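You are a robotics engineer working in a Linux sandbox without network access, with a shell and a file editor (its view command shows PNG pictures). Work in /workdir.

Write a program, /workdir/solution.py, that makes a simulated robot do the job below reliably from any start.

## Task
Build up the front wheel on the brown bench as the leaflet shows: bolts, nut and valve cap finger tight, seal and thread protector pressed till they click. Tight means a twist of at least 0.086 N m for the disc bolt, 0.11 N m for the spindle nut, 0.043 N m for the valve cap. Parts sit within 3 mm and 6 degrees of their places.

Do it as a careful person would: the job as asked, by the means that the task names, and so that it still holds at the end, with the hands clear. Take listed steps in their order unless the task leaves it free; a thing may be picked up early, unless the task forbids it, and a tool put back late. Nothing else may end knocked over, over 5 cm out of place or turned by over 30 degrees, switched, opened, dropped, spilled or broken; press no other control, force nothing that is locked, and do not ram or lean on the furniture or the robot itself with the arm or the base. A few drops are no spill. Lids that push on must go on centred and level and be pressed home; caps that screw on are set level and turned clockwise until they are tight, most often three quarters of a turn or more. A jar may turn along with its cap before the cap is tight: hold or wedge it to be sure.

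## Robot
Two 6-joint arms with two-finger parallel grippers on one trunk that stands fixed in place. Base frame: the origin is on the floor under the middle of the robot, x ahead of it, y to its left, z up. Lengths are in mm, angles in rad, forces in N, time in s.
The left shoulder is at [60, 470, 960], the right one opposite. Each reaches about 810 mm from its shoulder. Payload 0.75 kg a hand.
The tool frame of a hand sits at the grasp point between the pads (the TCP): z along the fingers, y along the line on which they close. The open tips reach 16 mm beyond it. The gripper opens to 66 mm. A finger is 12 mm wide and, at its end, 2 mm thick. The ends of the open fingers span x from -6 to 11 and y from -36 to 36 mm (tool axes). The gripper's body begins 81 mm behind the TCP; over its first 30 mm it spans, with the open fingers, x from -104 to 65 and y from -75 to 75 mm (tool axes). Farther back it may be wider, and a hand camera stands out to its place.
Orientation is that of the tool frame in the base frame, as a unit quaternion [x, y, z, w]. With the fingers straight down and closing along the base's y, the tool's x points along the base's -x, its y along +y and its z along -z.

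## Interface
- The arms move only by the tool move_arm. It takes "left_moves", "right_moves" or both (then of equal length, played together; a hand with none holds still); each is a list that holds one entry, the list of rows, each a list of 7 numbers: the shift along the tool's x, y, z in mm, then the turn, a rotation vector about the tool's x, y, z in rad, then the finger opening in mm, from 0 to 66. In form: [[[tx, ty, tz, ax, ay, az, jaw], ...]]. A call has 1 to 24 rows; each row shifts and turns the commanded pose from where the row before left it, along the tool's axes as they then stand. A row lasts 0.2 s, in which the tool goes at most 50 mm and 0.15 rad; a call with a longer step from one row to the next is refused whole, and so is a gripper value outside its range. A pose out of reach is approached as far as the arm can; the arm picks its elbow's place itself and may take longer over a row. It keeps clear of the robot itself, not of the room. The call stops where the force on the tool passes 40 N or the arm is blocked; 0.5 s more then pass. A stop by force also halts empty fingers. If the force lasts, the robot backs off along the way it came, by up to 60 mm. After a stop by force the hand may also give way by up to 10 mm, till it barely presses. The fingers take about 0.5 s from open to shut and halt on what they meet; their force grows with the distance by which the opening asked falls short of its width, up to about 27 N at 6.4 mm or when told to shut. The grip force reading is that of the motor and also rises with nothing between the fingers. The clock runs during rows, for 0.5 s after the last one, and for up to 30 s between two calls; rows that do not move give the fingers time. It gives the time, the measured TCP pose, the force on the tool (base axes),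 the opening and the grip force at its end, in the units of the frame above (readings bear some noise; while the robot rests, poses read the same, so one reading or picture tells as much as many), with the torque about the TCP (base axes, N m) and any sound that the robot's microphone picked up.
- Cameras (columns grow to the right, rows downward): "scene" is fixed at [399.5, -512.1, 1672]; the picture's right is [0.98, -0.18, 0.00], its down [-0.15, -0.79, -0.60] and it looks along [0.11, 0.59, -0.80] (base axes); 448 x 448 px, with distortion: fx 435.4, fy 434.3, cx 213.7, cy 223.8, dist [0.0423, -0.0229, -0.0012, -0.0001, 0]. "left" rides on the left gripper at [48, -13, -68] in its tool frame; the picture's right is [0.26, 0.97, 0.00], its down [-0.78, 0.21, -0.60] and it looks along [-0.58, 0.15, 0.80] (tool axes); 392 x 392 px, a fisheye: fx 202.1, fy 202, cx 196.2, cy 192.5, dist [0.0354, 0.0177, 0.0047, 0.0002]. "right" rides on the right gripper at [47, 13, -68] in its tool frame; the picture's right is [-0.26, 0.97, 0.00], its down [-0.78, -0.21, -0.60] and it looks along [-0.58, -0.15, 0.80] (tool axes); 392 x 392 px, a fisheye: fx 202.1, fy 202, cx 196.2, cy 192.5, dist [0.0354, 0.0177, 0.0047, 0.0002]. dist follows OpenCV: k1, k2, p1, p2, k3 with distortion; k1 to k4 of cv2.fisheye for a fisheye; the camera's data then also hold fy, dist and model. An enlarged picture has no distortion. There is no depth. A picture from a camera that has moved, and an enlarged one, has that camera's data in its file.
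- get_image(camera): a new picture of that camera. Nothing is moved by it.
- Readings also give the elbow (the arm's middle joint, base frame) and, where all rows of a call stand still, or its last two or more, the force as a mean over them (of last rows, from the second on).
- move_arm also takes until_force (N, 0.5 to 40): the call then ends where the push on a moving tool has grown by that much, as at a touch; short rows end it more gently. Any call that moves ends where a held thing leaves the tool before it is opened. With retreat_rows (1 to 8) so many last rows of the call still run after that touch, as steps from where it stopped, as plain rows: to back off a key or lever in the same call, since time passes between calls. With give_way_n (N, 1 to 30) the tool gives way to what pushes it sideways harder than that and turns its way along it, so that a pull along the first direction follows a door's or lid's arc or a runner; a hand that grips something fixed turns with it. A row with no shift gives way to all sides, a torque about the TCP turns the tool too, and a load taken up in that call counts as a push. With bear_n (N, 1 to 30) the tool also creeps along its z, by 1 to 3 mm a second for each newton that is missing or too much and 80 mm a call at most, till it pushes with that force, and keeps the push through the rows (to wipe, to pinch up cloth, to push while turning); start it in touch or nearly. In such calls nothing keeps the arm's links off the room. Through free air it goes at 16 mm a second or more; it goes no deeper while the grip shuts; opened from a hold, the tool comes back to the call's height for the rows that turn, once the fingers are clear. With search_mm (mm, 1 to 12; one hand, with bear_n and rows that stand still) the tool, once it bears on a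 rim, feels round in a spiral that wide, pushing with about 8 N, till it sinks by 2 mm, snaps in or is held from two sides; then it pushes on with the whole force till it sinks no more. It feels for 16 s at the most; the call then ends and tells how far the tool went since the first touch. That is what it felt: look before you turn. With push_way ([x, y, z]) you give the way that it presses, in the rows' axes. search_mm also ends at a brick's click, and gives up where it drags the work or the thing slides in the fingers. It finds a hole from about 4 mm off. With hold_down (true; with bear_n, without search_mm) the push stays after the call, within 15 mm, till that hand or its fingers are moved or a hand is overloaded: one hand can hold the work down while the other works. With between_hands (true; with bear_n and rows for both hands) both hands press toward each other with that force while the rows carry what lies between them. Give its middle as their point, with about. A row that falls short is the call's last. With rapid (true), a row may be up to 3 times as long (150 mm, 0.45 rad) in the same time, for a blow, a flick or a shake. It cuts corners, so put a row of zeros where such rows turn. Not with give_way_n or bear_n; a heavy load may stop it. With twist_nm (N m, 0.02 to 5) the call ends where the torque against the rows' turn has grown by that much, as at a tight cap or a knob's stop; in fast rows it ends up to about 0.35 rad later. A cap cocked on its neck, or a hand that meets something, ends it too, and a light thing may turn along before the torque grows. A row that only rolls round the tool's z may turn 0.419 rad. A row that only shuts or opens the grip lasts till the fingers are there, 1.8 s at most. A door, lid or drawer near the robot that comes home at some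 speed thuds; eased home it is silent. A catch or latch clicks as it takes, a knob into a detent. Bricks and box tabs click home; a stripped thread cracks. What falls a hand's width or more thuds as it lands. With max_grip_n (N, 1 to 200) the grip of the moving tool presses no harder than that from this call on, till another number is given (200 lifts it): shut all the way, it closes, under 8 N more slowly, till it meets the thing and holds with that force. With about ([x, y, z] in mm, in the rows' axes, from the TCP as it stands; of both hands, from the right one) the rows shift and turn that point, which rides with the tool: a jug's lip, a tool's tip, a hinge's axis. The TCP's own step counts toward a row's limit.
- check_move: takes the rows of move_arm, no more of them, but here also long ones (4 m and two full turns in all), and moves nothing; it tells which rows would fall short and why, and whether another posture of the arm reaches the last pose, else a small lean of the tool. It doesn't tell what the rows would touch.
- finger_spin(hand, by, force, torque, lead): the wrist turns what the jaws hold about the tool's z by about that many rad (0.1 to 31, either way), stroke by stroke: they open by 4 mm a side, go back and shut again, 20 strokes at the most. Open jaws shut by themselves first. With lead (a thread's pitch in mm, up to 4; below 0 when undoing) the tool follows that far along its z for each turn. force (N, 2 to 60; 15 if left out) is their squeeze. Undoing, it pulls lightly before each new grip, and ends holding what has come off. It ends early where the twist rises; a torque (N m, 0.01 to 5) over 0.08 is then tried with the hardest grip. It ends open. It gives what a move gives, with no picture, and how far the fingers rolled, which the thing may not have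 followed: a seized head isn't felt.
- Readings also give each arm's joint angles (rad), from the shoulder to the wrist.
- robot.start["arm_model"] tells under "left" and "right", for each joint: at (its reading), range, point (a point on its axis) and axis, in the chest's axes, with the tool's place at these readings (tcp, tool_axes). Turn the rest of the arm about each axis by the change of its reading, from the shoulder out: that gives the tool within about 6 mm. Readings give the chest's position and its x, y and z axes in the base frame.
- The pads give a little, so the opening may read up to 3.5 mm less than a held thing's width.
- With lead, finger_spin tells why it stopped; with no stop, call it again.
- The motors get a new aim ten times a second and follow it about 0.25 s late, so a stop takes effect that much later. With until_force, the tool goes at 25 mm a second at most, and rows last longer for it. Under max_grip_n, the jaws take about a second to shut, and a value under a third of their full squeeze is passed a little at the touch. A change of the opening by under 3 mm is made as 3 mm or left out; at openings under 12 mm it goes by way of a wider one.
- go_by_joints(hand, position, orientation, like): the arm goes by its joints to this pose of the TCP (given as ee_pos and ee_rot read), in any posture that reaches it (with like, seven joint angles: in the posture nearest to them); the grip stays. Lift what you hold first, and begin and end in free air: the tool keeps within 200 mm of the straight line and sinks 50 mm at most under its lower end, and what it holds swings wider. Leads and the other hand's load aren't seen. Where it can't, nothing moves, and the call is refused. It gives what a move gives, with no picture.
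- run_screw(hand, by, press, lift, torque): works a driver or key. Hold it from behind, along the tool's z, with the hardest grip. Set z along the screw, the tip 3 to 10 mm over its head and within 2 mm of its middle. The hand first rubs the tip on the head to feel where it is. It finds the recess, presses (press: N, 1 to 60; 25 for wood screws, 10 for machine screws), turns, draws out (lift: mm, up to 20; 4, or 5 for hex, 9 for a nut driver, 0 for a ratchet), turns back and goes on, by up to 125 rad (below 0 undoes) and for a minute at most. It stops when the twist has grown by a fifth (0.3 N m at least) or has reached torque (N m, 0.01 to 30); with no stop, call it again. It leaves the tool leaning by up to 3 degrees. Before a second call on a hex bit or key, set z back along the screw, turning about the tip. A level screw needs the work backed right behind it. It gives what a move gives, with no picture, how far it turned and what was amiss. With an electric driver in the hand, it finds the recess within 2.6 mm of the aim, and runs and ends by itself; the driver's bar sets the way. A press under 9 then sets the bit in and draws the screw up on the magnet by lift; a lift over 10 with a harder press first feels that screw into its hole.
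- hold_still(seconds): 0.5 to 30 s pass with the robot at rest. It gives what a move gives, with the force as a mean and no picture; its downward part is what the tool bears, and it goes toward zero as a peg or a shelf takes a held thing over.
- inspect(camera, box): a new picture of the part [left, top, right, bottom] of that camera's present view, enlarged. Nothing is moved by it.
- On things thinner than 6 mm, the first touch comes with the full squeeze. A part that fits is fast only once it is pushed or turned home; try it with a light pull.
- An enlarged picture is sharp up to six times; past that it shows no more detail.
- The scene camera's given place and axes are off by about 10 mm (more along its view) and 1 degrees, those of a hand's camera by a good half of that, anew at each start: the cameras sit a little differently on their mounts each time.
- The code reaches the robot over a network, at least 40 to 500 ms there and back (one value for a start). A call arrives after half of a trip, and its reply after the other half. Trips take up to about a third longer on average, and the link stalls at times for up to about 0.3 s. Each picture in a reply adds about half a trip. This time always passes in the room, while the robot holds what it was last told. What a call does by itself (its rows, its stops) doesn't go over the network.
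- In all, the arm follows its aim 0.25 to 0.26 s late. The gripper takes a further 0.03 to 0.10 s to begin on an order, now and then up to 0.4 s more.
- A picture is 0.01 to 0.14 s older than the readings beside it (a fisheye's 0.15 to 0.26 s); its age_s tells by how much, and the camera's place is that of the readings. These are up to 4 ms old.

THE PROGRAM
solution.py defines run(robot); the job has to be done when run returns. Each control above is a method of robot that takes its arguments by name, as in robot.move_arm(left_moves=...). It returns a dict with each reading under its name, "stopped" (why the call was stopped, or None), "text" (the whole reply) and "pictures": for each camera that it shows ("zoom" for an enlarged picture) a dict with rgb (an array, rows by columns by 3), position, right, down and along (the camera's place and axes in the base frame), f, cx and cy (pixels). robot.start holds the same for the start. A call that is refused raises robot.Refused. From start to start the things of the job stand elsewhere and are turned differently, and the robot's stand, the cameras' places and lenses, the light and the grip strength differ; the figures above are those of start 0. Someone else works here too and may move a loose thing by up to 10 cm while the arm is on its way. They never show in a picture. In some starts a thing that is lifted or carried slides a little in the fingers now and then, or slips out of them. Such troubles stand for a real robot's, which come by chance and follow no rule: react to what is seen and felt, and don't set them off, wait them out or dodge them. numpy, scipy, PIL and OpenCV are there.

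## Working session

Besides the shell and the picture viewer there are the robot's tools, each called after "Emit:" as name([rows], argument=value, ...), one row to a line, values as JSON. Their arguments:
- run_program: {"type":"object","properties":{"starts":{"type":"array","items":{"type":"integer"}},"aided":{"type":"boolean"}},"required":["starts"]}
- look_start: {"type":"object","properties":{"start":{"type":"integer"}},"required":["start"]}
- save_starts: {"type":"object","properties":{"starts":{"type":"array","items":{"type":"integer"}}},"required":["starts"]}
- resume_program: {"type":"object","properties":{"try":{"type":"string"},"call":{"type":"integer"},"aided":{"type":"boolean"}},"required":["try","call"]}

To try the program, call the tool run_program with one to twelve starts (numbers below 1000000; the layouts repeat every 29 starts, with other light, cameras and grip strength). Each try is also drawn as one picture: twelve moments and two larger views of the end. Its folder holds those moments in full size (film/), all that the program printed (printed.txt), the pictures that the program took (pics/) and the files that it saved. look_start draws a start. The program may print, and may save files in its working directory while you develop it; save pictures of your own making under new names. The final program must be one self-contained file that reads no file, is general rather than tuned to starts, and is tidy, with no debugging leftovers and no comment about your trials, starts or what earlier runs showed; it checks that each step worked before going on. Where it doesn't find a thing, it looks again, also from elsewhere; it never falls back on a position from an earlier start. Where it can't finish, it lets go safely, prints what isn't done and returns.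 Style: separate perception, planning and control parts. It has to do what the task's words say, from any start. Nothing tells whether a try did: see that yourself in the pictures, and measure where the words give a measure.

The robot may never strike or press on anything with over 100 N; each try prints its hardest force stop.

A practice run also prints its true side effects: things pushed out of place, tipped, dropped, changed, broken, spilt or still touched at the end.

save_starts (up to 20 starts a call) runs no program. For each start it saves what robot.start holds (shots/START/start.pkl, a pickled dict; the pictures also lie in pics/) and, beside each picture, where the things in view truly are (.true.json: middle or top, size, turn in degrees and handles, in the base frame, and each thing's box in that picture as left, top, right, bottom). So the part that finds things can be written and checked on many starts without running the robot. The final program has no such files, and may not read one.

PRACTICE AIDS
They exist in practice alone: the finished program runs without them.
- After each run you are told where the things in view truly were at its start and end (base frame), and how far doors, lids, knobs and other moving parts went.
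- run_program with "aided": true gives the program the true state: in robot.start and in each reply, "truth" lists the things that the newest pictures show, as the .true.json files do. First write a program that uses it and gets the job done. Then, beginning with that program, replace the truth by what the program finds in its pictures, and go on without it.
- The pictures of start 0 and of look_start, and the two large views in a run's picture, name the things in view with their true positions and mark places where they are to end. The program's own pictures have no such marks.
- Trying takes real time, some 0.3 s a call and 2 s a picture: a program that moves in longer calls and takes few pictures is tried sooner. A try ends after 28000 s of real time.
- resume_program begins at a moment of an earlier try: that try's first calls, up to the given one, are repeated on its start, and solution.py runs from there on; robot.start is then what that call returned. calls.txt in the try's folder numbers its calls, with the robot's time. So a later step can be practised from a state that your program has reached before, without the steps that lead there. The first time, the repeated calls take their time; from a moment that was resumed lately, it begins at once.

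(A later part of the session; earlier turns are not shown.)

```bash
cd /workdir && cat src/i_shop.py src/j_steps.py
```

```text
# =====================================================================================
# Control: getting to know the workplace, and fetching parts in it
# =====================================================================================

STANDS = {BOLT: (COLLAR, 7.5), WASHER: (NUT, 10)}     # what can bear a part, and how high


class Workshop:
    """The two hands, the wheel and the parts."""

    def __init__(self, robot):
        self.room = Room()
        linkages = {side: Linkage(shoulder) for side, shoulder in SHOULDERS.items()}
        self.calibration = Calibration(linkages)
        arms = [Arm(robot, side, self.calibration, Planner(linkage, self.room))
                for side, linkage in linkages.items()]
        self.left, self.right = self.hands = [Hand(arm, Eye(robot, arm)) for arm in arms]
        self.parts, self.disc, self.landmark, self.hub_shape = [], None, None, HUB_SHAPE

    def get_bearings(self):
        for hand in (self.right, self.left):
            hand.find_fingers()
        self.find_wheel()
        for hand, count in ((self.left, 11), (self.right, 7)):
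            self.calibrate(hand, count)
            hand.park()

    def find_wheel(self):
        hand = self.left
        for x, y, distance in ((620, 230, 330), (600, 230, 260), (560, 60, 300), (620, 400, 300)):
            middle = np.array([x, y, FLANGE])
            hand.arm.travel(hand.planner.views(middle, distance)[0][1])
            fit = hand.eye.find_hub(middle, 150)
            if fit is not None:
                self.mark_wheel(fit.pose)
                return
        raise Trouble("the wheel's hub isn't to be seen")

    def note_wheel(self):
        self.room.note_wheel(self.calibration.landmarks[self.landmark])

    def mark_wheel(self, seen):
        """Makes the hub, seen in a new place, a new landmark."""
        guess = pose(rot_z(heading(seen[:3, 0])), [*seen[:2, 3], FLANGE])
        self.landmark = self.calibration.new_landmark(guess, [30, 30, 0.3, 1e-3, 1e-3, 0.1])
        self.note_wheel()

    def watch_wheel(self):
        """Looks whether the wheel has shifted on the bench, and if so measures it anew."""
        hand, hub = self.use(self.left), self.room.hub
        hand.arm.jaw = hand.arm.OPEN
        for reach, (_, tool) in zip((8, 25, 60, 110), hand.planner.views(hub, 190)):
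            hand.arm.travel(tool)
            fit, picture = hand.eye.check_hub(self.hub_shape, [self.room.wheel], reach), hand.eye.picture
            if fit is not None:
                shift = picture.at_height(picture.pixels(fit.pose[:3, 3]), hub[2]) - hub
                turn = twist_between(self.room.wheel, fit.pose)[5]
                say("wheel", shift, turn / DEG, fit.support)
                if length(shift) + 50 * abs(turn) > 1:
                    self.mark_wheel(fit.pose)
                    self.calibrate(hand, 4)
                return
        raise Trouble("the wheel's hub isn't to be seen")

    def calibrate(self, hand, count):
        """Looks at the hub from many postures, which brings out the errors of the readings."""
        seen, side = 0, hand.arm.side
        for tool in hand.planner.varied_views(self.room.hub, 2 * count):
            hand.arm.travel(tool)
            fit = hand.eye.check_hub(self.hub_shape, [self.room.wheel], 40 if seen < 4 else 14)
            if fit is not None:
                self.calibration.add(side, hand.eye.picture, self.landmark, fit, 0.004)
                self.note_wheel()
                seen += 1
            if seen == count:
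                break
        if seen < 4:
            raise Trouble(f"the {side} camera can't make out the hub")

    def scan(self, cells, choice):
        """Gives a picture of each patch of the bench, by the hand that has the better view."""
        plan = [(cell, *max(((hand, hand.planner.views(cell)) for hand in self.hands),
                            key=lambda option: [merit for merit, _ in option[1]])) for cell in cells]
        for cell, hand, views in sorted(plan, key=lambda item: item[1].arm.side):
            if views:
                self.use(hand).arm.travel(views[choice % len(views)][1])
                yield hand.eye, hand.eye.look(cell + 10 * UP, 90), cell

    def use(self, hand):
        """Gives the hand, with the other one out of its way."""
        (self.right if hand is self.left else self.left).park()
        return hand

    def survey(self):
        """Finds all the parts, looking from other sides as long as one is missing."""
        found = []
        for choice in (0, 2, 5):
            for eye, picture, cell in self.scan(bench_cells(self.room.hub), choice):
                found += eye.find_parts(picture, cell, KIT)
                if self.disc is None:
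                    self.disc = eye.find_disc(picture, cell)
            self.parts = likeliest_parts(found, [] if self.disc is None else [self.disc])
            if self.disc is not None and len(self.parts) == sum(s.count for s in KIT.values()):
                break
        self.note_parts()

    def note_parts(self):
        if self.disc is not None:
            self.room.posts["disc"] = [(*self.disc[:2, 3], 110, DISC_REST)]
        for part in self.parts:
            self.room.note(part)
            if KIT[part.kind].rest:
                part.stand = part.kind
                self.room.posts.setdefault(part.kind, []).append((*part.place[:2], 22, BENCH + 20))

    def seek(self, part):
        """Looks for a part again, near its last place first and then all over the bench."""
        others = [other for other in self.parts if other is not part]
        cells = sorted(bench_cells(self.room.hub), key=lambda cell: length(cell - part.place))
        self.room.posts.pop(part, None)
        for some, choice in ((cells[:9], 0), (cells[9:], 0), (cells, 2), (cells, 5)):
            found = [item for eye, picture, cell in self.scan(some, choice)
                     for item in eye.find_parts(picture, cell, KIT, others)]
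            for seen in likeliest_parts(found, []):
                if seen.kind is part.kind:
                    part.pose, part.landmark = seen.pose, None
                    self.room.forget(part.place)
                    self.room.note(part)
                    say("found again", part.kind.name, part.place)
                    return
        raise Trouble(f"the {part.kind.name} isn't to be seen")

    def recover(self, trouble):
        """Clears the hands after a step went wrong, and finds what has gone astray."""
        lost = [trouble.part] if isinstance(trouble, Lost) else []
        for hand in self.hands:
            if hand.part is not None and not hand.holds():
                lost.append(hand.part)
                hand.part = None
            hand.withdraw()
            if hand.part is not None:
                self.set_down(self.use(hand), (self.left.planner, LEANS))
        for part in set(lost):
            self.seek(part)

    def part(self, kind):
        for part in self.parts:
            if part.kind is kind:
                return part
        raise Trouble(f"the {kind.name} isn't to be seen")

    def fetch(self, kind, leans):
        """Brings a part into the left hand, which is to hold it with one of these leans."""
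        part = self.part(kind)
        for _ in range(3):
            if self.left.grasp_for(part, leans).tool is None:
                (self.ferry_to_stand if kind in STANDS else self.ferry)(part, leans)
        self.use(self.left).take(part, leans)

    def ferry(self, part, leans, later=()):
        """Sets a part down where the left hand can take it with one of these leans."""
        grasp, hand = max(((hand.grasp_for(part), hand) for hand in self.hands), key=lambda o: o[0])
        if grasp.merit < -2:
            raise Trouble(f"no free way to the {part.kind.name}")
        taker = self.left.planner, leans
        spot = handover_spot(self.room, [Handover(part.kind, [taker, (hand.planner, LEANS)]), *later])
        fitting = [lean for lean in LEANS if spot is not None and Handover(
            part.kind, [taker, (hand.planner, [lean])]).rate(spot)[0] > 36]
        self.use(hand).take(part, fitting if hand.grasp_for(part, fitting).merit > 0 else None)
        self.set_down(hand, taker, later)

    def set_down(self, hand, taker, later=()):
        """Stands the held part on a free place, if it can be on one that suits the taker."""
        giver = hand.planner, [hand.lean]
        for taker, later in [(taker, later)] * 3 + [((hand.planner, LEANS[2:]), ())] * 2:
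            handover = Handover(hand.part.kind, [giver, taker])
            spot = handover_spot(self.room, [handover, *later])
            if spot is not None:
                hand.glance_ahead(spot)
                if self.room.is_free(spot):
                    return hand.put(spot, handover.rate(spot)[1])
        raise Trouble("there is no free place on the bench")

    def ferry_to_stand(self, part, leans):
        """Hands over a part that can't be taken off the bare bench, with another as its stand."""
        kind, height = STANDS[part.kind]
        stand, hand = self.part(kind), max(self.hands, key=lambda hand: hand.grasp_for(part, LEANS))

        def handover(choice):
            return Handover(part.kind, [(hand.planner, choice), (self.left.planner, leans)], height)

        def fitting(merit):
            return [lean for lean in choice if handover([lean]).rate(stand.place, [stand])[0] > merit]

        choice = [lean for lean in LEANS if hand.grasp_for(part, [lean]).merit > 0]
        if not fitting(38):
            self.ferry(stand, LEANS, [handover(choice)])
        self.use(hand).hover(stand, LEANS)
        hand.see(stand, 15)
        hand.take(part, fitting(38) or fitting(0))
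        _, turn = handover([hand.lean]).rate(stand.place, [stand])
        hand.put(stand.place + height * UP, turn, stand)


# =====================================================================================
# Control: the steps of the leaflet
# =====================================================================================

class Fitter:
    """Sets parts on the wheel with the left hand and presses them home."""

    def __init__(self, shop):
        self.shop, self.room, self.hand = shop, shop.room, shop.left
        self.arm, self.eye, self.planner = shop.left.arm, shop.left.eye, shop.left.planner

    def on_spindle(self, z):
        return self.room.hub + (z - FLANGE) * UP

    def bring(self, kind, angle=0.0):
        """Fetches a part for the spindle; gives the turn that the hand can make there."""
        self.shop.watch_wheel()
        return self.fetch(kind, self.planner.strokes(
            self.room.hub, (FLANGE, SPINDLE_TOP + kind.toe + 15), kind.width + 9, angle))

    def fetch(self, kind, strokes):
        self.shop.fetch(kind, [stroke.lean for stroke in strokes[:4]
                               if stroke.merit > strokes[0].merit - 0.1])
        say("fetched", kind.name, self.hand.lean / DEG)
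        return min(strokes, key=lambda stroke: abs(stroke.lean - self.hand.lean))

    def enter(self, mouth, yaw, depth=8.0):
        """Starts the held part on the pin, or in the hole, that has its mouth there."""
        arm, hand = self.arm, self.hand
        arm.travel(hand.tool_for(mouth + 14 * UP, yaw))
        for radius in (0.7, 1.1, 1.6, 0.7, 2.0):
            hand.see_hold()
            tool = hand.tool_for(mouth, yaw)
            arm.settle(shifted(tool, 4 * UP), hand.foot, side=0.7, height=1.2)
            for offset in (0 * UP, *(-radius * level(yaw + np.array([0, 1, -1, 2]) * np.pi / 2))):
                arm.approach(shifted(tool, offset - 3 * UP))
                say("try", offset, arm.at(hand.foot) - mouth)
                if arm.at(hand.foot)[2] < mouth[2] - 1.5:
                    break
            arm.shift((3 - depth) * UP, step=2)
            hand.see_hold()
            say("in", arm.at(hand.foot) - mouth)
            if arm.at(hand.foot)[2] < mouth[2] - 0.4 * depth:
                return
            arm.move(shifted(tool, 14 * UP), step=5)
        raise Trouble(f"the {hand.part.kind.name} doesn't go in its place")

    def lower(self, z, yaw):
        """Slides the held part down the spindle till its underside is at this height."""
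        self.arm.move(self.hand.tool_for(self.on_spindle(z), yaw), step=4)
        self.hand.check_grip()

    def leave(self):
        """Lets go of a part on the spindle and lifts the fingers clear of it."""
        self.shop.parts.remove(self.hand.part)
        self.hand.let_go(SPINDLE_TOP)

    def twist(self, point, yaw, lean, force, offset=0.0):
        """Turns the hand to this heading while its point, kept on the spindle's axis, bears down."""
        arm, start = self.arm, yaw_of(self.arm.goal)
        place = self.on_spindle(arm.at(point)[2]) + offset
        tool = hand_pose(place, start, lean, point)
        return arm.follow([tool] * 3 + poses_round(tool, place, wrap(yaw - start)),
                          push=-force * UP, point=point)

    def tamp(self, stroke, opening, top, done):
        """Bears down with a fingertip on each side of the spindle, harder and harder."""
        arm, force, offset, home = self.arm, 12, np.zeros(3), False
        arm.grip(opening)
        for _ in range(12):
            arm.settle(hand_pose(self.on_spindle(top + 6), stroke.middle, stroke.lean), side=1,
                       height=2)
            arm.shift(-7 * UP, step=3)
            for yaw in (stroke.first, stroke.last, stroke.middle):
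                stopped = self.twist(TOE, yaw, stroke.lean, force, offset)
                miss = arm.at(TOE) - self.on_spindle(top)
                offset[:2] = np.clip(offset[:2] - 0.5 * miss[:2], -4, 4)
                say("tamp", force, miss, top + miss[2], arm.force)
                if stopped or done(top + miss[2]) or length(miss[:2]) > 3.5:
                    break
            arm.relax()
            force, top = min(force + 3 * (miss[2] > -1.5), 28), top + miss[2]
            home = done(top) and (arm.sounds or miss[2] > -0.7)
            if home:
                break
        arm.rise(SPINDLE_TOP + 10)
        return home

    def fit_tube(self):
        yaw = self.bring(TUBE).middle
        self.enter(self.on_spindle(SPINDLE_TOP), yaw)
        self.lower(SPIGOT + 4 - TUBE.toe, yaw)
        self.leave()

    def fit_bearing(self):
        """Works the tight bearing down the spindle by twisting it to and fro."""
        arm, hand, stroke, force = self.arm, self.hand, self.bring(BEARING, 50 * DEG), 8
        self.enter(self.on_spindle(SPINDLE_TOP), stroke.middle)
        self.lower(884, stroke.middle)
        for count in range(24):
            before = arm.at(TOE)[2]
            self.twist(hand.foot, (stroke.first, stroke.last)[count % 2], stroke.lean, force)
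            say("twist", force, arm.at(hand.foot) - self.on_spindle(0), arm.force, arm.width)
            force += 1.5 * (before - arm.at(TOE)[2] < 1.5)
            if arm.at(TOE)[2] < SPIGOT + 1 or force > 19:
                break
        arm.relax()
        hand.see_hold()
        top = arm.at(hand.foot)[2] + BEARING.height
        self.leave()
        arm.sounds.clear()
        if not self.tamp(stroke, 16, top, lambda top: top < BEARING_TOP + 1.2):
            raise Trouble("the ball bearing doesn't go home")

    def fit_seal(self):
        arm, stroke = self.arm, self.bring(SEAL, 20 * DEG)
        self.enter(self.on_spindle(SPINDLE_TOP), stroke.middle)
        arm.settle(self.hand.tool_for(self.on_spindle(SPIGOT + 5), stroke.middle), self.hand.foot)
        self.lower(SPIGOT - 1, stroke.middle)
        self.leave()
        arm.sounds.clear()
        if not self.tamp(stroke, 26, SPIGOT + 4, lambda top: arm.sounds):
            raise Trouble("the dust seal doesn't click home")

    def see_height(self, part, below, above):
        z = part.place[2]
        if not self.eye.check_height(part, z - below, z + above):
            raise Trouble(f"the {part.kind.name} isn't to be seen in its place")
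        return part.place[2]

    def slip_on(self, kind, seat):
        """Carries a loose part down the spindle to its seat."""
        yaw = self.bring(kind).middle
        self.enter(self.on_spindle(SPINDLE_TOP), yaw)
        self.lower(seat + 1, yaw)
        self.leave()
        self.see_height(Part(kind, pose(at=self.on_spindle(seat))), 3, 10)

    def turn(self, part, stroke, **options):
        """Makes one clockwise stroke and swings back; tells whether the fingers had the part."""
        arm, kind = self.arm, part.kind
        tool = grip_pose(part.place, part.place[2] + kind.toe + 1, stroke.first, stroke.lean)
        swing = poses_round(tool, part.place, stroke.last - stroke.first, 0.13)
        arm.settle(tool, PAD, side=1.5, height=1.2)
        gripped = kind.width - 5 < arm.grip(0, **options) < kind.width + 6
        say("grip", arm.width, arm.at(PAD) - part.place)
        stopped = arm.follow(swing)
        say("  end", arm.width, arm.at(PAD) - part.place, yaw_of(arm.tool) / DEG, arm.torque)
        arm.grip(1.15 * kind.width + 8)
        arm.follow(poses_round(arm.goal, part.place, wrap(stroke.first - yaw_of(arm.goal), 7), 0.14))
        return gripped and not stopped

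    def screw(self, part, stroke, seat, pitch, **options):
        """Turns a part down till it sits on its seat and a further whole turn doesn't sink it."""
        angle = stroke.first - stroke.last
        say("stroke", stroke.lean / DEG, stroke.first / DEG, stroke.last / DEG)
        for _ in range(14):
            before, turned_by = self.see_height(part, 3, 4), 0.0
            while turned_by < 2 * np.pi * np.clip((before - seat) / pitch, 1, 2) - 0.01:
                self.turn(part, stroke, **options)
                turned_by += angle
                part.pose[2, 3] = max(seat, part.place[2] - pitch * angle / (2 * np.pi))
            if before - self.see_height(part, 3, 4) < 0.4 * pitch:
                return
        raise Trouble(f"the {part.kind.name} doesn't come tight")

    def start_thread(self, mouth, depth, stroke):
        arm, part = self.arm, self.hand.part
        self.enter(mouth, stroke.first, depth)
        part.pose = pose(at=[*mouth[:2], arm.at(self.hand.foot)[2]])
        arm.follow(poses_round(arm.goal, mouth, stroke.last - stroke.first), push=-2 * UP)
        say("started", arm.at(self.hand.foot) - mouth, arm.width)
        self.shop.parts.remove(part)
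        self.hand.part, arm.load = None, ()
        arm.relax()
        arm.grip(1.15 * part.kind.width + 8)
        arm.follow(poses_round(arm.goal, mouth, stroke.first - stroke.last))
        self.shop.threaded = part, stroke

    def set_bolt(self, hole):
        self.shop.hub_shape = HUB_WITH_DISC
        self.shop.watch_wheel()
        mouth = apply(self.room.wheel, hole + DISC_THICKNESS * UP)
        spindle = post_points(self.room.hub, 6, SPIGOT, SPINDLE_TOP)
        stroke = self.fetch(BOLT, self.planner.strokes(mouth, (872, 900), 22, 120 * DEG, spindle))
        self.start_thread(mouth, 8, stroke)

    def set_nut(self):
        stroke = self.bring(NUT, 120 * DEG)
        self.start_thread(self.on_spindle(SPINDLE_TOP), 4, stroke)

    def set_cap(self):
        self.shop.watch_wheel()
        mouth = apply(self.room.wheel, VALVE)
        stroke = self.fetch(CAP, self.planner.strokes(mouth, (870, 900), 22, 150 * DEG))
        self.start_thread(mouth, 5, stroke)

    def fit_protector(self):
        arm, hand, stroke = self.arm, self.hand, self.bring(PROTECTOR, 20 * DEG)
        self.enter(self.on_spindle(SPINDLE_TOP), stroke.middle, 5)
        arm.sounds.clear()
        for force in (6, 10, 14, 18):
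            self.twist(hand.foot, stroke.middle, stroke.lean, force)
            say("push", force, arm.at(hand.foot) - self.on_spindle(0), arm.force, arm.width)
            if arm.sounds:
                break
        arm.relax()
        hand.see_hold()
        top = arm.at(hand.foot)[2] + PROTECTOR.height
        self.shop.parts.remove(hand.part)
        hand.let_go(top)
        if not arm.sounds and not self.tamp(stroke, 3, top, lambda top: arm.sounds):
            raise Trouble("the thread protector doesn't click home")


class DiscStep:
    """Carries the brake disc to the hub and works it into its seat."""
    WEIGHT = 6.0

    def __init__(self, hand):
        self.arm, self.eye, self.planner, self.room = hand.arm, hand.eye, hand.planner, hand.room

    def see(self, guess, reach, tilts=(0,)):
        guesses = [nudged(guess, np.array([0, 0, 0, a, b, c]) * DEG)
                   for a, b, c in product(tilts, tilts, (0, -3, 3, -6, 6, -9, 9, -12, 12))]
        disc = self.eye.check_disc(guesses, reach)
        if disc is None:
            raise Trouble("the brake disc isn't where it should be")
        return disc

    def bring(self, disc):
        arm, plan = self.arm, plan_disc(self.planner, disc)
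        if plan is None:
            raise Trouble("no way to carry the brake disc")
        window, side, lean, release = plan
        say("plan", window / DEG, side, lean / DEG, plan_disc.note)

        def grip():
            return ring_grip(disc, heading(disc[:3, 0]) + window, side, lean, DISC_ROLL)

        arm.jaw = 33
        arm.travel(nudged(grip(), [0, 0, -45, 0, 0, 0]))
        disc = self.see(disc, 15)
        arm.settle(nudged(grip(), [0, 0, -24, 0, 0, 0]), DISC_PAD, side=1.5, height=2)
        arm.settle(grip(), DISC_PAD, side=1, height=1)
        arm.grip(0)
        hold = inverse(arm.tool) @ disc
        arm.load, arm.weight = apply(hold, post_points((0, 0), 110, -15, 0, 2)), self.WEIGHT
        self.room.posts.pop("disc", None)
        arm.shift(40 * UP, step=5)
        say("lifted", twist_between(arm.tool @ hold, self.see(arm.tool @ hold, 6, (-3, 0, 3))) / [1, 1, 1, DEG, DEG, DEG], arm.width)
        arm.travel(shifted(release, 55 * UP), step=20)
        slip = twist_between(arm.tool @ hold, self.see(arm.tool @ hold, 6, (-3, 0, 3)))
        say("over", slip / [1, 1, 1, DEG, DEG, DEG], arm.width)
        arm.settle(shifted(release, 48 * UP), DISC_PAD, side=2, height=3)
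        arm.settle(shifted(release, 5 * UP), DISC_PAD, side=1.2, height=2)
        arm.move(release, step=2)
        arm.weight /= 2
        arm.move(release)
        arm.load, arm.weight = (), 0.0
        arm.grip(31)
        arm.move(nudged(release, [0, 0, -25, 0, 0, 0]), step=5)
        arm.rise(SPINDLE_TOP + 10)

    def seat(self):
        arm, grip = self.arm, spoke_grip(self.planner)
        for attempt in range(10):
            seat = self.room.wheel @ pose(at=DISC_THICKNESS * UP)
            arm.jaw = 50
            arm.travel(self.planner.lifted(seat @ grip, 70))
            disc = self.see(shifted(seat, 2 * UP), 24, (-3, 0, 3))
            miss = twist_between(seat, disc)
            say("disc", miss / [1, 1, 1, DEG, DEG, DEG])
            centred = length(miss[:3]) < 2.2 and tilt_of(disc) < 0.8 * DEG
            if centred and length(miss[:2]) + 40 * abs(miss[5]) < 0.8 + 0.1 * attempt:
                return
            arm.jaw = 24
            arm.settle(shifted(disc @ grip, 17 * UP), side=1.2, height=2)
            arm.settle(disc @ grip, side=1, height=2)
            if arm.grip(0) > 8:
                goal = seat @ inverse(disc) @ arm.tool
                goal = shifted(goal, (arm.tool - goal)[2, 3] * UP)
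                arm.load, arm.weight = [inverse(grip)[:3, 3]], self.WEIGHT / 2
                if centred:
                    arm.drag(goal, TOE, 4, near=0.3)
                else:
                    arm.drag(goal, arm.load[0], 14, near=0.3)
                arm.load, arm.weight = (), 0.0
                arm.relax()
            arm.grip(24)
            arm.rise(DISC_TOP + 12)
        raise Trouble("the brake disc doesn't sit in its seat")
```

```bash
cd /workdir && cat src/f_plan.py
```

```text
# =====================================================================================
# Planning: postures and routes that keep clear of the room
# =====================================================================================

JOINT_LOW = np.array([-3.0, -1.7, 0.33, -2.3, 0.2, -2.9])
JOINT_HIGH = np.array([3.0, 1.19, 2.9, 2.3, 2.1, 2.9])
LEANS = np.array([10, 0, 20, 30, 40, 50]) * DEG
ROOMY = 18.0    # more clearance than this makes a grip no better


@lru_cache(maxsize=64)
def hand_points(opening, lens_y=0):
    """Points on the hand's skin, in the tool's frame."""
    depths = np.array([16, 8, 0, -8, -16, -24, -32, -40, -48, -60, -73])
    back, front, inner, outer = (np.interp(depths, [-73, -48, -33, 16], sizes) for sizes in (
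        [-21, -28, -22, -5], [21, 30, 25, 10.7], [0, 7, 5.5, 0], [28, 28, 24, 3]))
    points = [np.c_[x, side * (opening / 2 + y), depths]
              for x, y, side in product((back, (back + front) / 2, front), (inner, outer), (-1, 1))]
    blocks = [((-20, 20), range(-75, 76, 15), (-78, -100)),             # rail
              ((44, 66), (lens_y - 13, lens_y + 13), (-72, -95)),       # camera
              ((-38, 32), (-20, 20), (-88, -130)),                      # body
              ((-112, -85, -60), (-23, 0, 23), (-96, -140)),            # bracket
              ((-37, 22), (-37, 0, 37), (-135, -165, -200))]            # wrist
    return np.vstack(points + [list(product(*block)) for block in blocks])


def finger_gap(tool, opening, points):
    """The least distance of these points from the two wedge-shaped fingers."""
    x, y, z = apply(inverse(tool), points).T
    back, out = 16 - z, np.abs(y) - opening / 2
    return np.max([-back, 0.94 * (-2 - 0.364 * back - x), 0.94 * (x - 8.6 - 0.37 * back),
                   0.11 * back - out, 0.95 * (out - 2 - 0.33 * back)], 0).min()


def post_points(at, radius, low, high, rings=9):
    """Points on the wall of an upright post."""
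    rim = radius * level(np.arange(16) * np.pi / 8) + [at[0], at[1], 0]
    return np.vstack([rim + z * UP for z in np.linspace(low, high, rings)])


def box_gap(points, low, high):
    out = np.maximum(np.array(low) - points, points - np.array(high))
    return length(np.maximum(out, 0)) + np.minimum(out.max(-1), 0)


def post_gap(points, x, y, radius, top):
    out = np.stack([length(points[..., :2] - [x, y]) - radius, points[..., 2] - top], -1)
    return length(np.maximum(out, 0)) + np.minimum(out.max(-1), 0)


def hand_pose(place, yaw, lean, point=TOE):
    """The tool's pose that brings a point of the hand to this place."""
    axes = tool_axes(yaw, lean)
    return pose(axes, np.asarray(place, float) - axes @ point)


def grip_pose(axis, toe, yaw, lean, roll=0.0):
    """The tool's pose with the pads at an upright axis and the toes at this height."""
    tool = hand_pose([axis[0], axis[1], 0], yaw, lean, PAD)
    tool = shifted(tool, (toe - apply(tool, TOE)[2]) * UP)
    return turned(tool, from_rotvec(roll * level(yaw)), apply(tool, PAD)) if roll else tool


def poses_round(tool, axis, angle, step=0.1):
    """The poses of a swing about an upright axis."""
    count = int(abs(angle) / step) + 1
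    return [turned(tool, rot_z(angle * (i + 1) / count), axis) for i in range(count)]


def yaw_of(tool):
    return heading(np.cross(tool[:3, 1], UP))


def lean_of(tool):
    return np.arctan2(-tool[2, 0], -tool[2, 2])


def hold_of(tool, part):
    """The pose in the tool's frame of a part that the closing pads have set straight."""
    lean, rise = lean_of(tool), apply(tool, PAD)[2] - part.place[2]
    axes = tool_axes(0, lean).T
    return pose(axes, apply(inverse(tool), part.place + rise * UP) * [1, 0, 1] - rise * axes[:, 2])


def poses_between(a, b, count):
    turn = to_rotvec(a[:3, :3].T @ b[:3, :3])
    start, way = apply(a, TIP), apply(b, TIP) - apply(a, TIP)
    steps = [(a[:3, :3] @ from_rotvec(turn * t), t) for t in np.arange(1, count + 1) / count]
    return [pose(axes, start + way * t - axes @ TIP) for axes, t in steps]


class Room:
    """What the arms have to keep clear of. Loose things are lists of upright posts."""

    def __init__(self):
        self.wheel = None
        self.posts = {}

    @property
    def hub(self):
        return self.wheel[:3, 3]

    def note(self, part):
        self.posts[part] = [(*part.place[:2], 0.55 * part.kind.width, part.top[2])]

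    def forget(self, place):
        """Drops the parts that were noted at this place."""
        self.posts = {thing: posts for thing, posts in self.posts.items()
                      if not (isinstance(thing, Part) and length(thing.place - place) < 15)}

    def note_wheel(self, wheel):
        self.wheel = wheel
        x, y, _ = self.hub
        self.posts["hub"] = [(x, y, 50, SPIGOT + 10), (x, y, 6, SPINDLE_TOP + 6), (x, y, 110, SPIGOT)]
        x, y, z = apply(wheel, VALVE)
        self.posts["valve"] = [(x, y, 6, z + 6)]

    def gap(self, points, ignore=()):
        """Distance from each point to the nearest obstacle."""
        gaps = [box_gap(points, (-900, -612, 0), (181, 612, 836))]
        if "bench" not in ignore:
            gaps.append(points[..., 2] - BENCH)
        if self.wheel is None:
            return np.minimum(gaps[0], box_gap(points, (250, -900, 0), (2000, 900, SPINDLE_TOP)))
        own = points - [self.hub[0], self.hub[1], 0]
        radius = length(own[..., :2])
        gaps += [np.hypot(radius - 246, own[..., 2] - 815) - 35,                # tyre
                 post_gap(own, 0, 0, 215, 838),                                 # rim and spokes
                 box_gap(np.abs(own), (0, 152, 0), (226, 225, 775)),            # wheel stand
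                 box_gap(own, (143, -2000, 0), (900, 2000, 902)),               # shelf
                 box_gap(own, (150, -330, 0), (900, 330, 1200)),                # leaflet
                 box_gap(own, (-2000, 565, 0), (900, 2000, 2000)),              # wall
                 box_gap(own, (-340, -2000, 0), (900, -560, 765))]              # the next bench
        gaps += [post_gap(points, *post) for name, posts in self.posts.items()
                 if name not in ignore for post in posts]
        return np.min(gaps, 0)

    def is_free(self, spot):
        return self.gap(spot + 3 * UP, ["bench"]) > 35


@dataclass(order=True)
class Grasp:
    """A pose of the tool for taking a part; grasps compare by their merit."""
    merit: float = -np.inf
    tool: np.ndarray = field(default=None, compare=False)
    opening: float = 0.0


@dataclass(order=True)
class Stroke:
    """A free turn of the leaning hand about an upright axis, clockwise from first to last."""
    merit: float
    lean: float
    first: float
    last: float

    @property
    def middle(self):
        return (self.first + self.last) / 2


class Planner:
    """Finds the postures and routes of one arm."""

    def __init__(self, linkage, room):
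        self.linkage, self.room = linkage, room
        self.lens_y = -14 * np.sign(linkage.shoulder[1])

    def bearing_of(self, place):
        return heading(np.asarray(place) - self.linkage.shoulder)

    def reaches(self, tool):
        q = self.linkage.joints(tool)
        return bool(np.all(q > JOINT_LOW) and np.all(q < JOINT_HIGH))

    def strain(self, tool):
        """Grows as the arm nears its full stretch, or the wrist is straight or wound up."""
        q = self.linkage.joints(tool)
        return (4 * max(0, 0.75 - q[2]) + 6 * max(0, 0.5 - q[4]) + 0.4 * abs(q[3])
                + 0.4 * abs(q[5]))

    def clearance(self, tool, opening, ignore=(), load=()):
        """The least distance of the hand, its load and the forearm from the room."""
        skin = np.vstack([hand_points(round(opening), self.lens_y), np.reshape(load, (-1, 3))])
        _, points, _ = self.linkage.frames(self.linkage.joints(tool))
        gaps = self.room.gap(np.vstack([apply(tool, skin), np.linspace(points[2], points[3], 5)]),
                             ignore)
        return min(gaps[:-5].min(), gaps[-5:].min() - 40)

    def grasp(self, kind, place, leans, turn=None, ignore=()):
        """The best plain grip on an upright part; turn is that of its flats."""
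        best, bearing, opening = Grasp(), self.bearing_of(place), kind.width + 12
        yaws = bearing + np.arange(-100, 101, 10) * DEG
        if kind.flats and turn is not None:
            yaws = bearing + wrap(turn - bearing, 60 * DEG) + np.arange(-2, 3) * 60 * DEG
        for lean, yaw in product(leans, yaws):
            tool = grip_pose(place, place[2] + kind.toe, yaw, lean)
            if self.reaches(tool) and self.reaches(shifted(tool, 40 * UP)):
                ease = 30 - 4 * self.strain(tool) - 6 * abs(lean - leans[0])
                if ease + ROOMY > best.merit:
                    gap = self.clearance(tool, opening, ("bench", *ignore))
                    if gap > 6 and ease + min(gap, ROOMY) > best.merit:
                        best = Grasp(ease + min(gap, ROOMY), tool, opening)
        return best

    def cramped_grasp(self, kind, place, ignore):
        """The best grip, rolled or shallow if need be, on a part that is hard to get at."""
        opening = (1.15 if kind.flats else 1) * kind.width + 7

        def grasp(settings):
            yaw, lean, roll, higher, shorter = settings
            toe = max(kind.toe, 2 + (opening / 2 + 2) * abs(np.sin(roll))) + 10 * higher
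            tool = grip_pose(place - 10 * shorter * level(yaw), place[2] + toe, yaw, lean, roll)
            if not (self.reaches(tool) and -0.3 < lean < 1 and abs(roll) < 0.6 and higher >= 0
                    and toe < 0.65 * kind.height and abs(shorter) < 0.3):
                return Grasp()
            body = apply(tool, hand_points(round(opening), self.lens_y)[132:])
            gap = min(self.clearance(tool, opening, ("bench", *ignore)), body[:, 2].min() - BENCH, 10)
            return Grasp(gap - 0.7 * self.strain(tool) - 5 * abs(roll) - 2 * higher
                         - 4 * abs(shorter), tool, opening)

        steps = np.random.default_rng(0).normal(size=(300, 5)) * np.geomspace(0.15, 0.01, 300)[:, None]
        grid = product(np.arange(0, 6.28, 0.25), np.arange(-0.1, 1, 0.2), (-0.5, -0.25, 0, 0.25, 0.5))
        found = []
        for settings in sorted(([*g, 0.1, 0] for g in grid), key=grasp)[-4:]:
            best = grasp(settings)
            for step in steps:
                other = grasp(settings + step)
                if other > best:
                    best, settings = other, settings + step
            found.append(best)
        return max(found)

    def way_out(self, grasp, count, ignore):
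        """Poses, 5 mm apart, that lead up from a grip; the first keep the part between the pads."""
        path, across = [grasp.tool], grasp.tool[:3, 1]
        ways = np.vstack([UP, *(level(np.arange(8) * np.pi / 4) + z * UP for z in (3, 1, 0.15))])
        for step in range(count):
            options = unit(ways - (step < 4) * np.outer(ways @ across, across))
            tools = list(filter(self.reaches, (shifted(path[-1], 5 * way) for way in options
                                               if way[2] > 0)))
            path.append(max(tools or path[-1:], key=lambda tool: 0.4 * tool[2, 3] + min(
                self.clearance(tool, grasp.opening, ("bench", *ignore)), 6 + step / 2)))
        return path

    def views(self, place, distance=200):
        """Merits and poses, the best first, of slanting looks at a place along the fingers."""
        views, yaws = [], self.bearing_of(place) + np.arange(-80, 81, 20) * DEG
        for yaw, lean in product(yaws, np.array([10, 25, 40, 55]) * DEG):
            tool = hand_pose(place, yaw, lean, np.array([48 - 0.2 * distance, 0, distance - 70]))
            if self.reaches(tool) and self.clearance(tool, 66) > 25:
                sight = np.linspace(place, apply(tool, LENS), 9)[2:]
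                gap = self.room.gap(sight, ("bench", *self.room.posts)).min()
                views.append((min(gap, 60) / 20 - self.strain(tool) - 3 * abs(lean - 25 * DEG), tool))
        return sorted(views, key=lambda view: -view[0])

    def varied_views(self, place, count):
        """Poses, as unlike as can be, in which the camera sees the place ahead of the fingers."""
        bearing, tools = self.bearing_of(place), []
        nearest = min(length((place - self.linkage.shoulder)[:2]) - 20, 700)
        for back, side, height, yaw, lean in product((0, 60, 130), (-130, 0, 130), (955, 1020, 1090),
                                                     range(-75, 76, 25), range(0, 61, 15)):
            tip = self.linkage.shoulder * [1, 1, 0] + rot_z(bearing) @ [nearest - back, side, height]
            tool = hand_pose(tip, bearing + yaw * DEG, lean * DEG)
            sight = unit(place - apply(tool, LENS))
            x, y, z = sight @ tool[:3, :3]
            if (sight[2] < -0.5 and -0.25 * z < x < 0.15 * z and abs(y) < 0.6 * z
                    and self.reaches(tool) and self.strain(tool) < 2
                    and self.clearance(tool, 66) > 40):
                tools.append(tool)
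        joints, chosen = np.array([self.linkage.joints(tool) for tool in tools]), []
        novelty = 1 / (1 + length(joints - joints.mean(0)))
        for _ in range(min(count, len(tools))):
            chosen.append(novelty.argmax())
            novelty = length((joints[:, None] - joints[chosen]) * [4, 2, 2, 1, 2, 1]).min(1)
        return [tools[i] for i in chosen]

    def strokes(self, axis, toes, opening, angle, posts=None):
        """For each lean, the best first, a turn of up to this angle that is free at these heights."""
        found, yaws = {}, self.bearing_of(axis) + np.arange(120, -121, -3) * DEG
        for lean in np.arange(5, 51, 5) * DEG:
            run = []
            for yaw in yaws:
                tools = [grip_pose(axis, toe, yaw, lean) for toe in toes]
                if not (all(map(self.reaches, tools))
                        and (posts is None or finger_gap(tools[0], opening, posts) > 2)
                        and self.clearance(tools[0], opening, ("hub", "valve")) > 6):
                    run = []
                    continue
                run = [item for item in run if item[0] - yaw < angle + DEG]
                run.append((yaw, max(map(self.strain, tools))))
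                merit = np.sqrt(run[0][0] - yaw) - 0.25 * lean - 0.12 * max(s for _, s in run)
                stroke = Stroke(merit, lean, run[0][0], yaw)
                found[lean] = max(stroke, found.get(lean, stroke))
        return sorted(found.values(), reverse=True)

    def lifted(self, tool, by):
        """The pose that much higher, drawn in as far as the arm's reach demands."""
        tool = shifted(tool, by * UP)
        wrist = self.linkage.wrist(tool)
        excess = length(wrist[:2]) - np.sqrt(max(595 ** 2 - wrist[2] ** 2, 0))
        return shifted(tool, -max(excess, 0) * level(heading(wrist)))

    def swing(self, a, b, step):
        """Postures from one pose to another with every joint moving evenly."""
        qa, qb = self.linkage.joints(a), self.linkage.joints(b)
        marks = [self.linkage.tool(q) for q in np.linspace(qa, qb, 5)]
        hops = [twist_between(*pair) for pair in zip(marks, marks[1:])]
        count = 4 * max(max(length(hop[:3]) / step, length(hop[3:]) / 0.11) for hop in hops)
        count = int(max(count, np.abs(qb - qa).max() / 0.15)) + 1
        return [self.linkage.tool(q) for q in np.linspace(qa, qb, count + 1)[1:]]

    def route(self, start, goal, opening, load=(), step=35):
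        """Poses that lead up, across and down, no higher than it takes to keep clear."""
        def least_gap(path):
            return min(self.clearance(tool, opening, load=load) for tool in path)

        def leg(a, b):
            return poses_between(a, b, int(np.ceil(length(b[:3, 3] - a[:3, 3]) / (0.6 * step))))

        best = -np.inf, self.swing(start, goal, step)
        for height in np.arange(min(start[2, 3], goal[2, 3]), 1120, 25):
            above = [self.lifted(tool, height - tool[2, 3]) if height > tool[2, 3] + 1 else tool
                     for tool in (start, goal)]
            up, down = leg(start, above[0]), leg(goal, above[1])
            up, down = ([end] + list(takewhile(self.reaches, way))
                        for end, way in ((start, up), (goal, down)))
            across = self.swing(up[-1], down[-1], step)
            gap = least_gap([up[-1]] + across)
            if gap > best[0] + 1:
                best = gap, up[1:] + across + down[-2::-1]
            if gap > 28:
                break
        return best[1]


def bench_cells(hub):
    """Middles of the patches into which the bench top round the wheel is parted."""
    rows = np.arange(-280, 120, 95)
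    return [np.array([hub[0] + x, hub[1] + y, BENCH]) for i, x in enumerate(rows)
            for y in np.arange(-465, 500, 95)[::(-1) ** i] if np.hypot(x, y) > 270]


@dataclass
class Handover:
    """A standing part that each planner has to be able to grip with one of its leans."""
    kind: Kind
    users: list
    height: float = 0.0

    def rate(self, spot, ignore=(), least=-np.inf):
        """The merit of the poorest grip there, if it can pass the least, and the best turn."""
        best = least, None
        for turn in np.arange(6) * 10 * DEG if self.kind.flats else [None]:
            merit = np.inf
            for planner, leans in self.users:
                if merit > best[0]:
                    grasp = planner.grasp(self.kind, spot + self.height * UP, leans, turn, ignore)
                    merit = min(merit, grasp.merit)
            best = max(best, (merit, turn), key=lambda option: option[0])
        return best


def handover_spot(room, handovers):
    """The free place on the bench that suits all these handovers best, or None."""
    best = -np.inf, None
    for x, y in product(np.arange(-295, -90, 15), np.arange(-440, -60, 15)):
        spot, merit = np.array([room.hub[0] + x, room.hub[1] + y, BENCH]), np.inf
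        if room.is_free(spot):
            for handover in handovers:
                merit = min(merit, handover.rate(spot, least=best[0])[0])
            best = max(best, (merit, spot), key=lambda option: option[0])
    return best[1]


DISC_PAD = np.array([3.4, 0.0, 6.0])     # the point of the hand that holds the disc's inner ring
DISC_ROLL = 25 * DEG


def ring_grip(disc, window, side, lean, roll):
    """One finger in the disc's middle and one in a window; the roll keeps the disc from sagging."""
    place = disc[:3, 3] + 41.2 * level(window) - DISC_THICKNESS / 2 * UP
    tool = hand_pose(place, window + side * np.pi / 2, lean, DISC_PAD)
    return turned(tool, from_rotvec(-roll * level(window + np.pi / 2)), place)


def plan_disc(planner, disc):
    """The grip's window, side and lean, and the tool's pose for letting go over the hub."""
    hub, best = planner.room.hub, (np.inf, None)
    spindle = post_points(hub, 6, SPIGOT, SPINDLE_TOP)
    offsets = [r * level(a) for r in range(0, 19, 2) for a in np.arange(16 if r else 1) * np.pi / 8]
    for lean, side, window in product(np.arange(10, 51, 5) * DEG, (1, -1),
                                      np.array([22.5, -22.5, 157.5, -157.5]) * DEG):
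        take = ring_grip(disc, heading(disc[:3, 0]) + window, side, lean, DISC_ROLL)
        if not (all(map(planner.reaches, (take, shifted(take, 120 * UP))))
                and planner.clearance(take, 33, ("bench", "disc")) > 8):
            continue
        for quarter, roll in product(np.arange(4) * np.pi / 2, np.array([22, 18, 14, 10]) * DEG):
            give = ring_grip(pose(at=hub), quarter + window, side, lean, roll)
            give = shifted(give, (SPIGOT + 1.5 - apply(give, hand_points(25))[:, 2].min()) * UP)
            cost = planner.strain(take) + planner.strain(shifted(give, 55 * UP)) + 7 * (lean - roll)
            for offset in takewhile(lambda offset: cost + length(offset) / 6 < best[0], offsets):
                tool = shifted(give, offset)
                if (finger_gap(tool, 31, spindle) > 2.5
                        and all(map(planner.reaches, (tool, shifted(tool, 55 * UP))))):
                    best = cost + length(offset) / 6, (window, side, lean, tool)
                    plan_disc.note = (roll / DEG, offset, cost)  # say(
    return best[1]


def spoke_grip(planner):
    """The tool's pose, in the frame of the disc on the hub, that holds one of its near spokes."""
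    seat, depth, grips = pose(at=planner.room.hub + DISC_THICKNESS * UP), 11, []
    for spoke, lean in product(np.array([135, 180]) * DEG, np.arange(10, 36, 5) * DEG):
        radius = 68.5 - (depth * np.tan(lean + 20 * DEG) - 10 * np.cos(lean)) / 2
        grip = hand_pose(radius * level(spoke) - depth * UP, spoke + np.pi, lean)
        if planner.reaches(shifted(seat @ grip, 30 * UP)):
            grips.append((planner.strain(seat @ grip) + abs(lean - 20 * DEG), grip))
    return min(grips, key=lambda option: option[0])[1]
```

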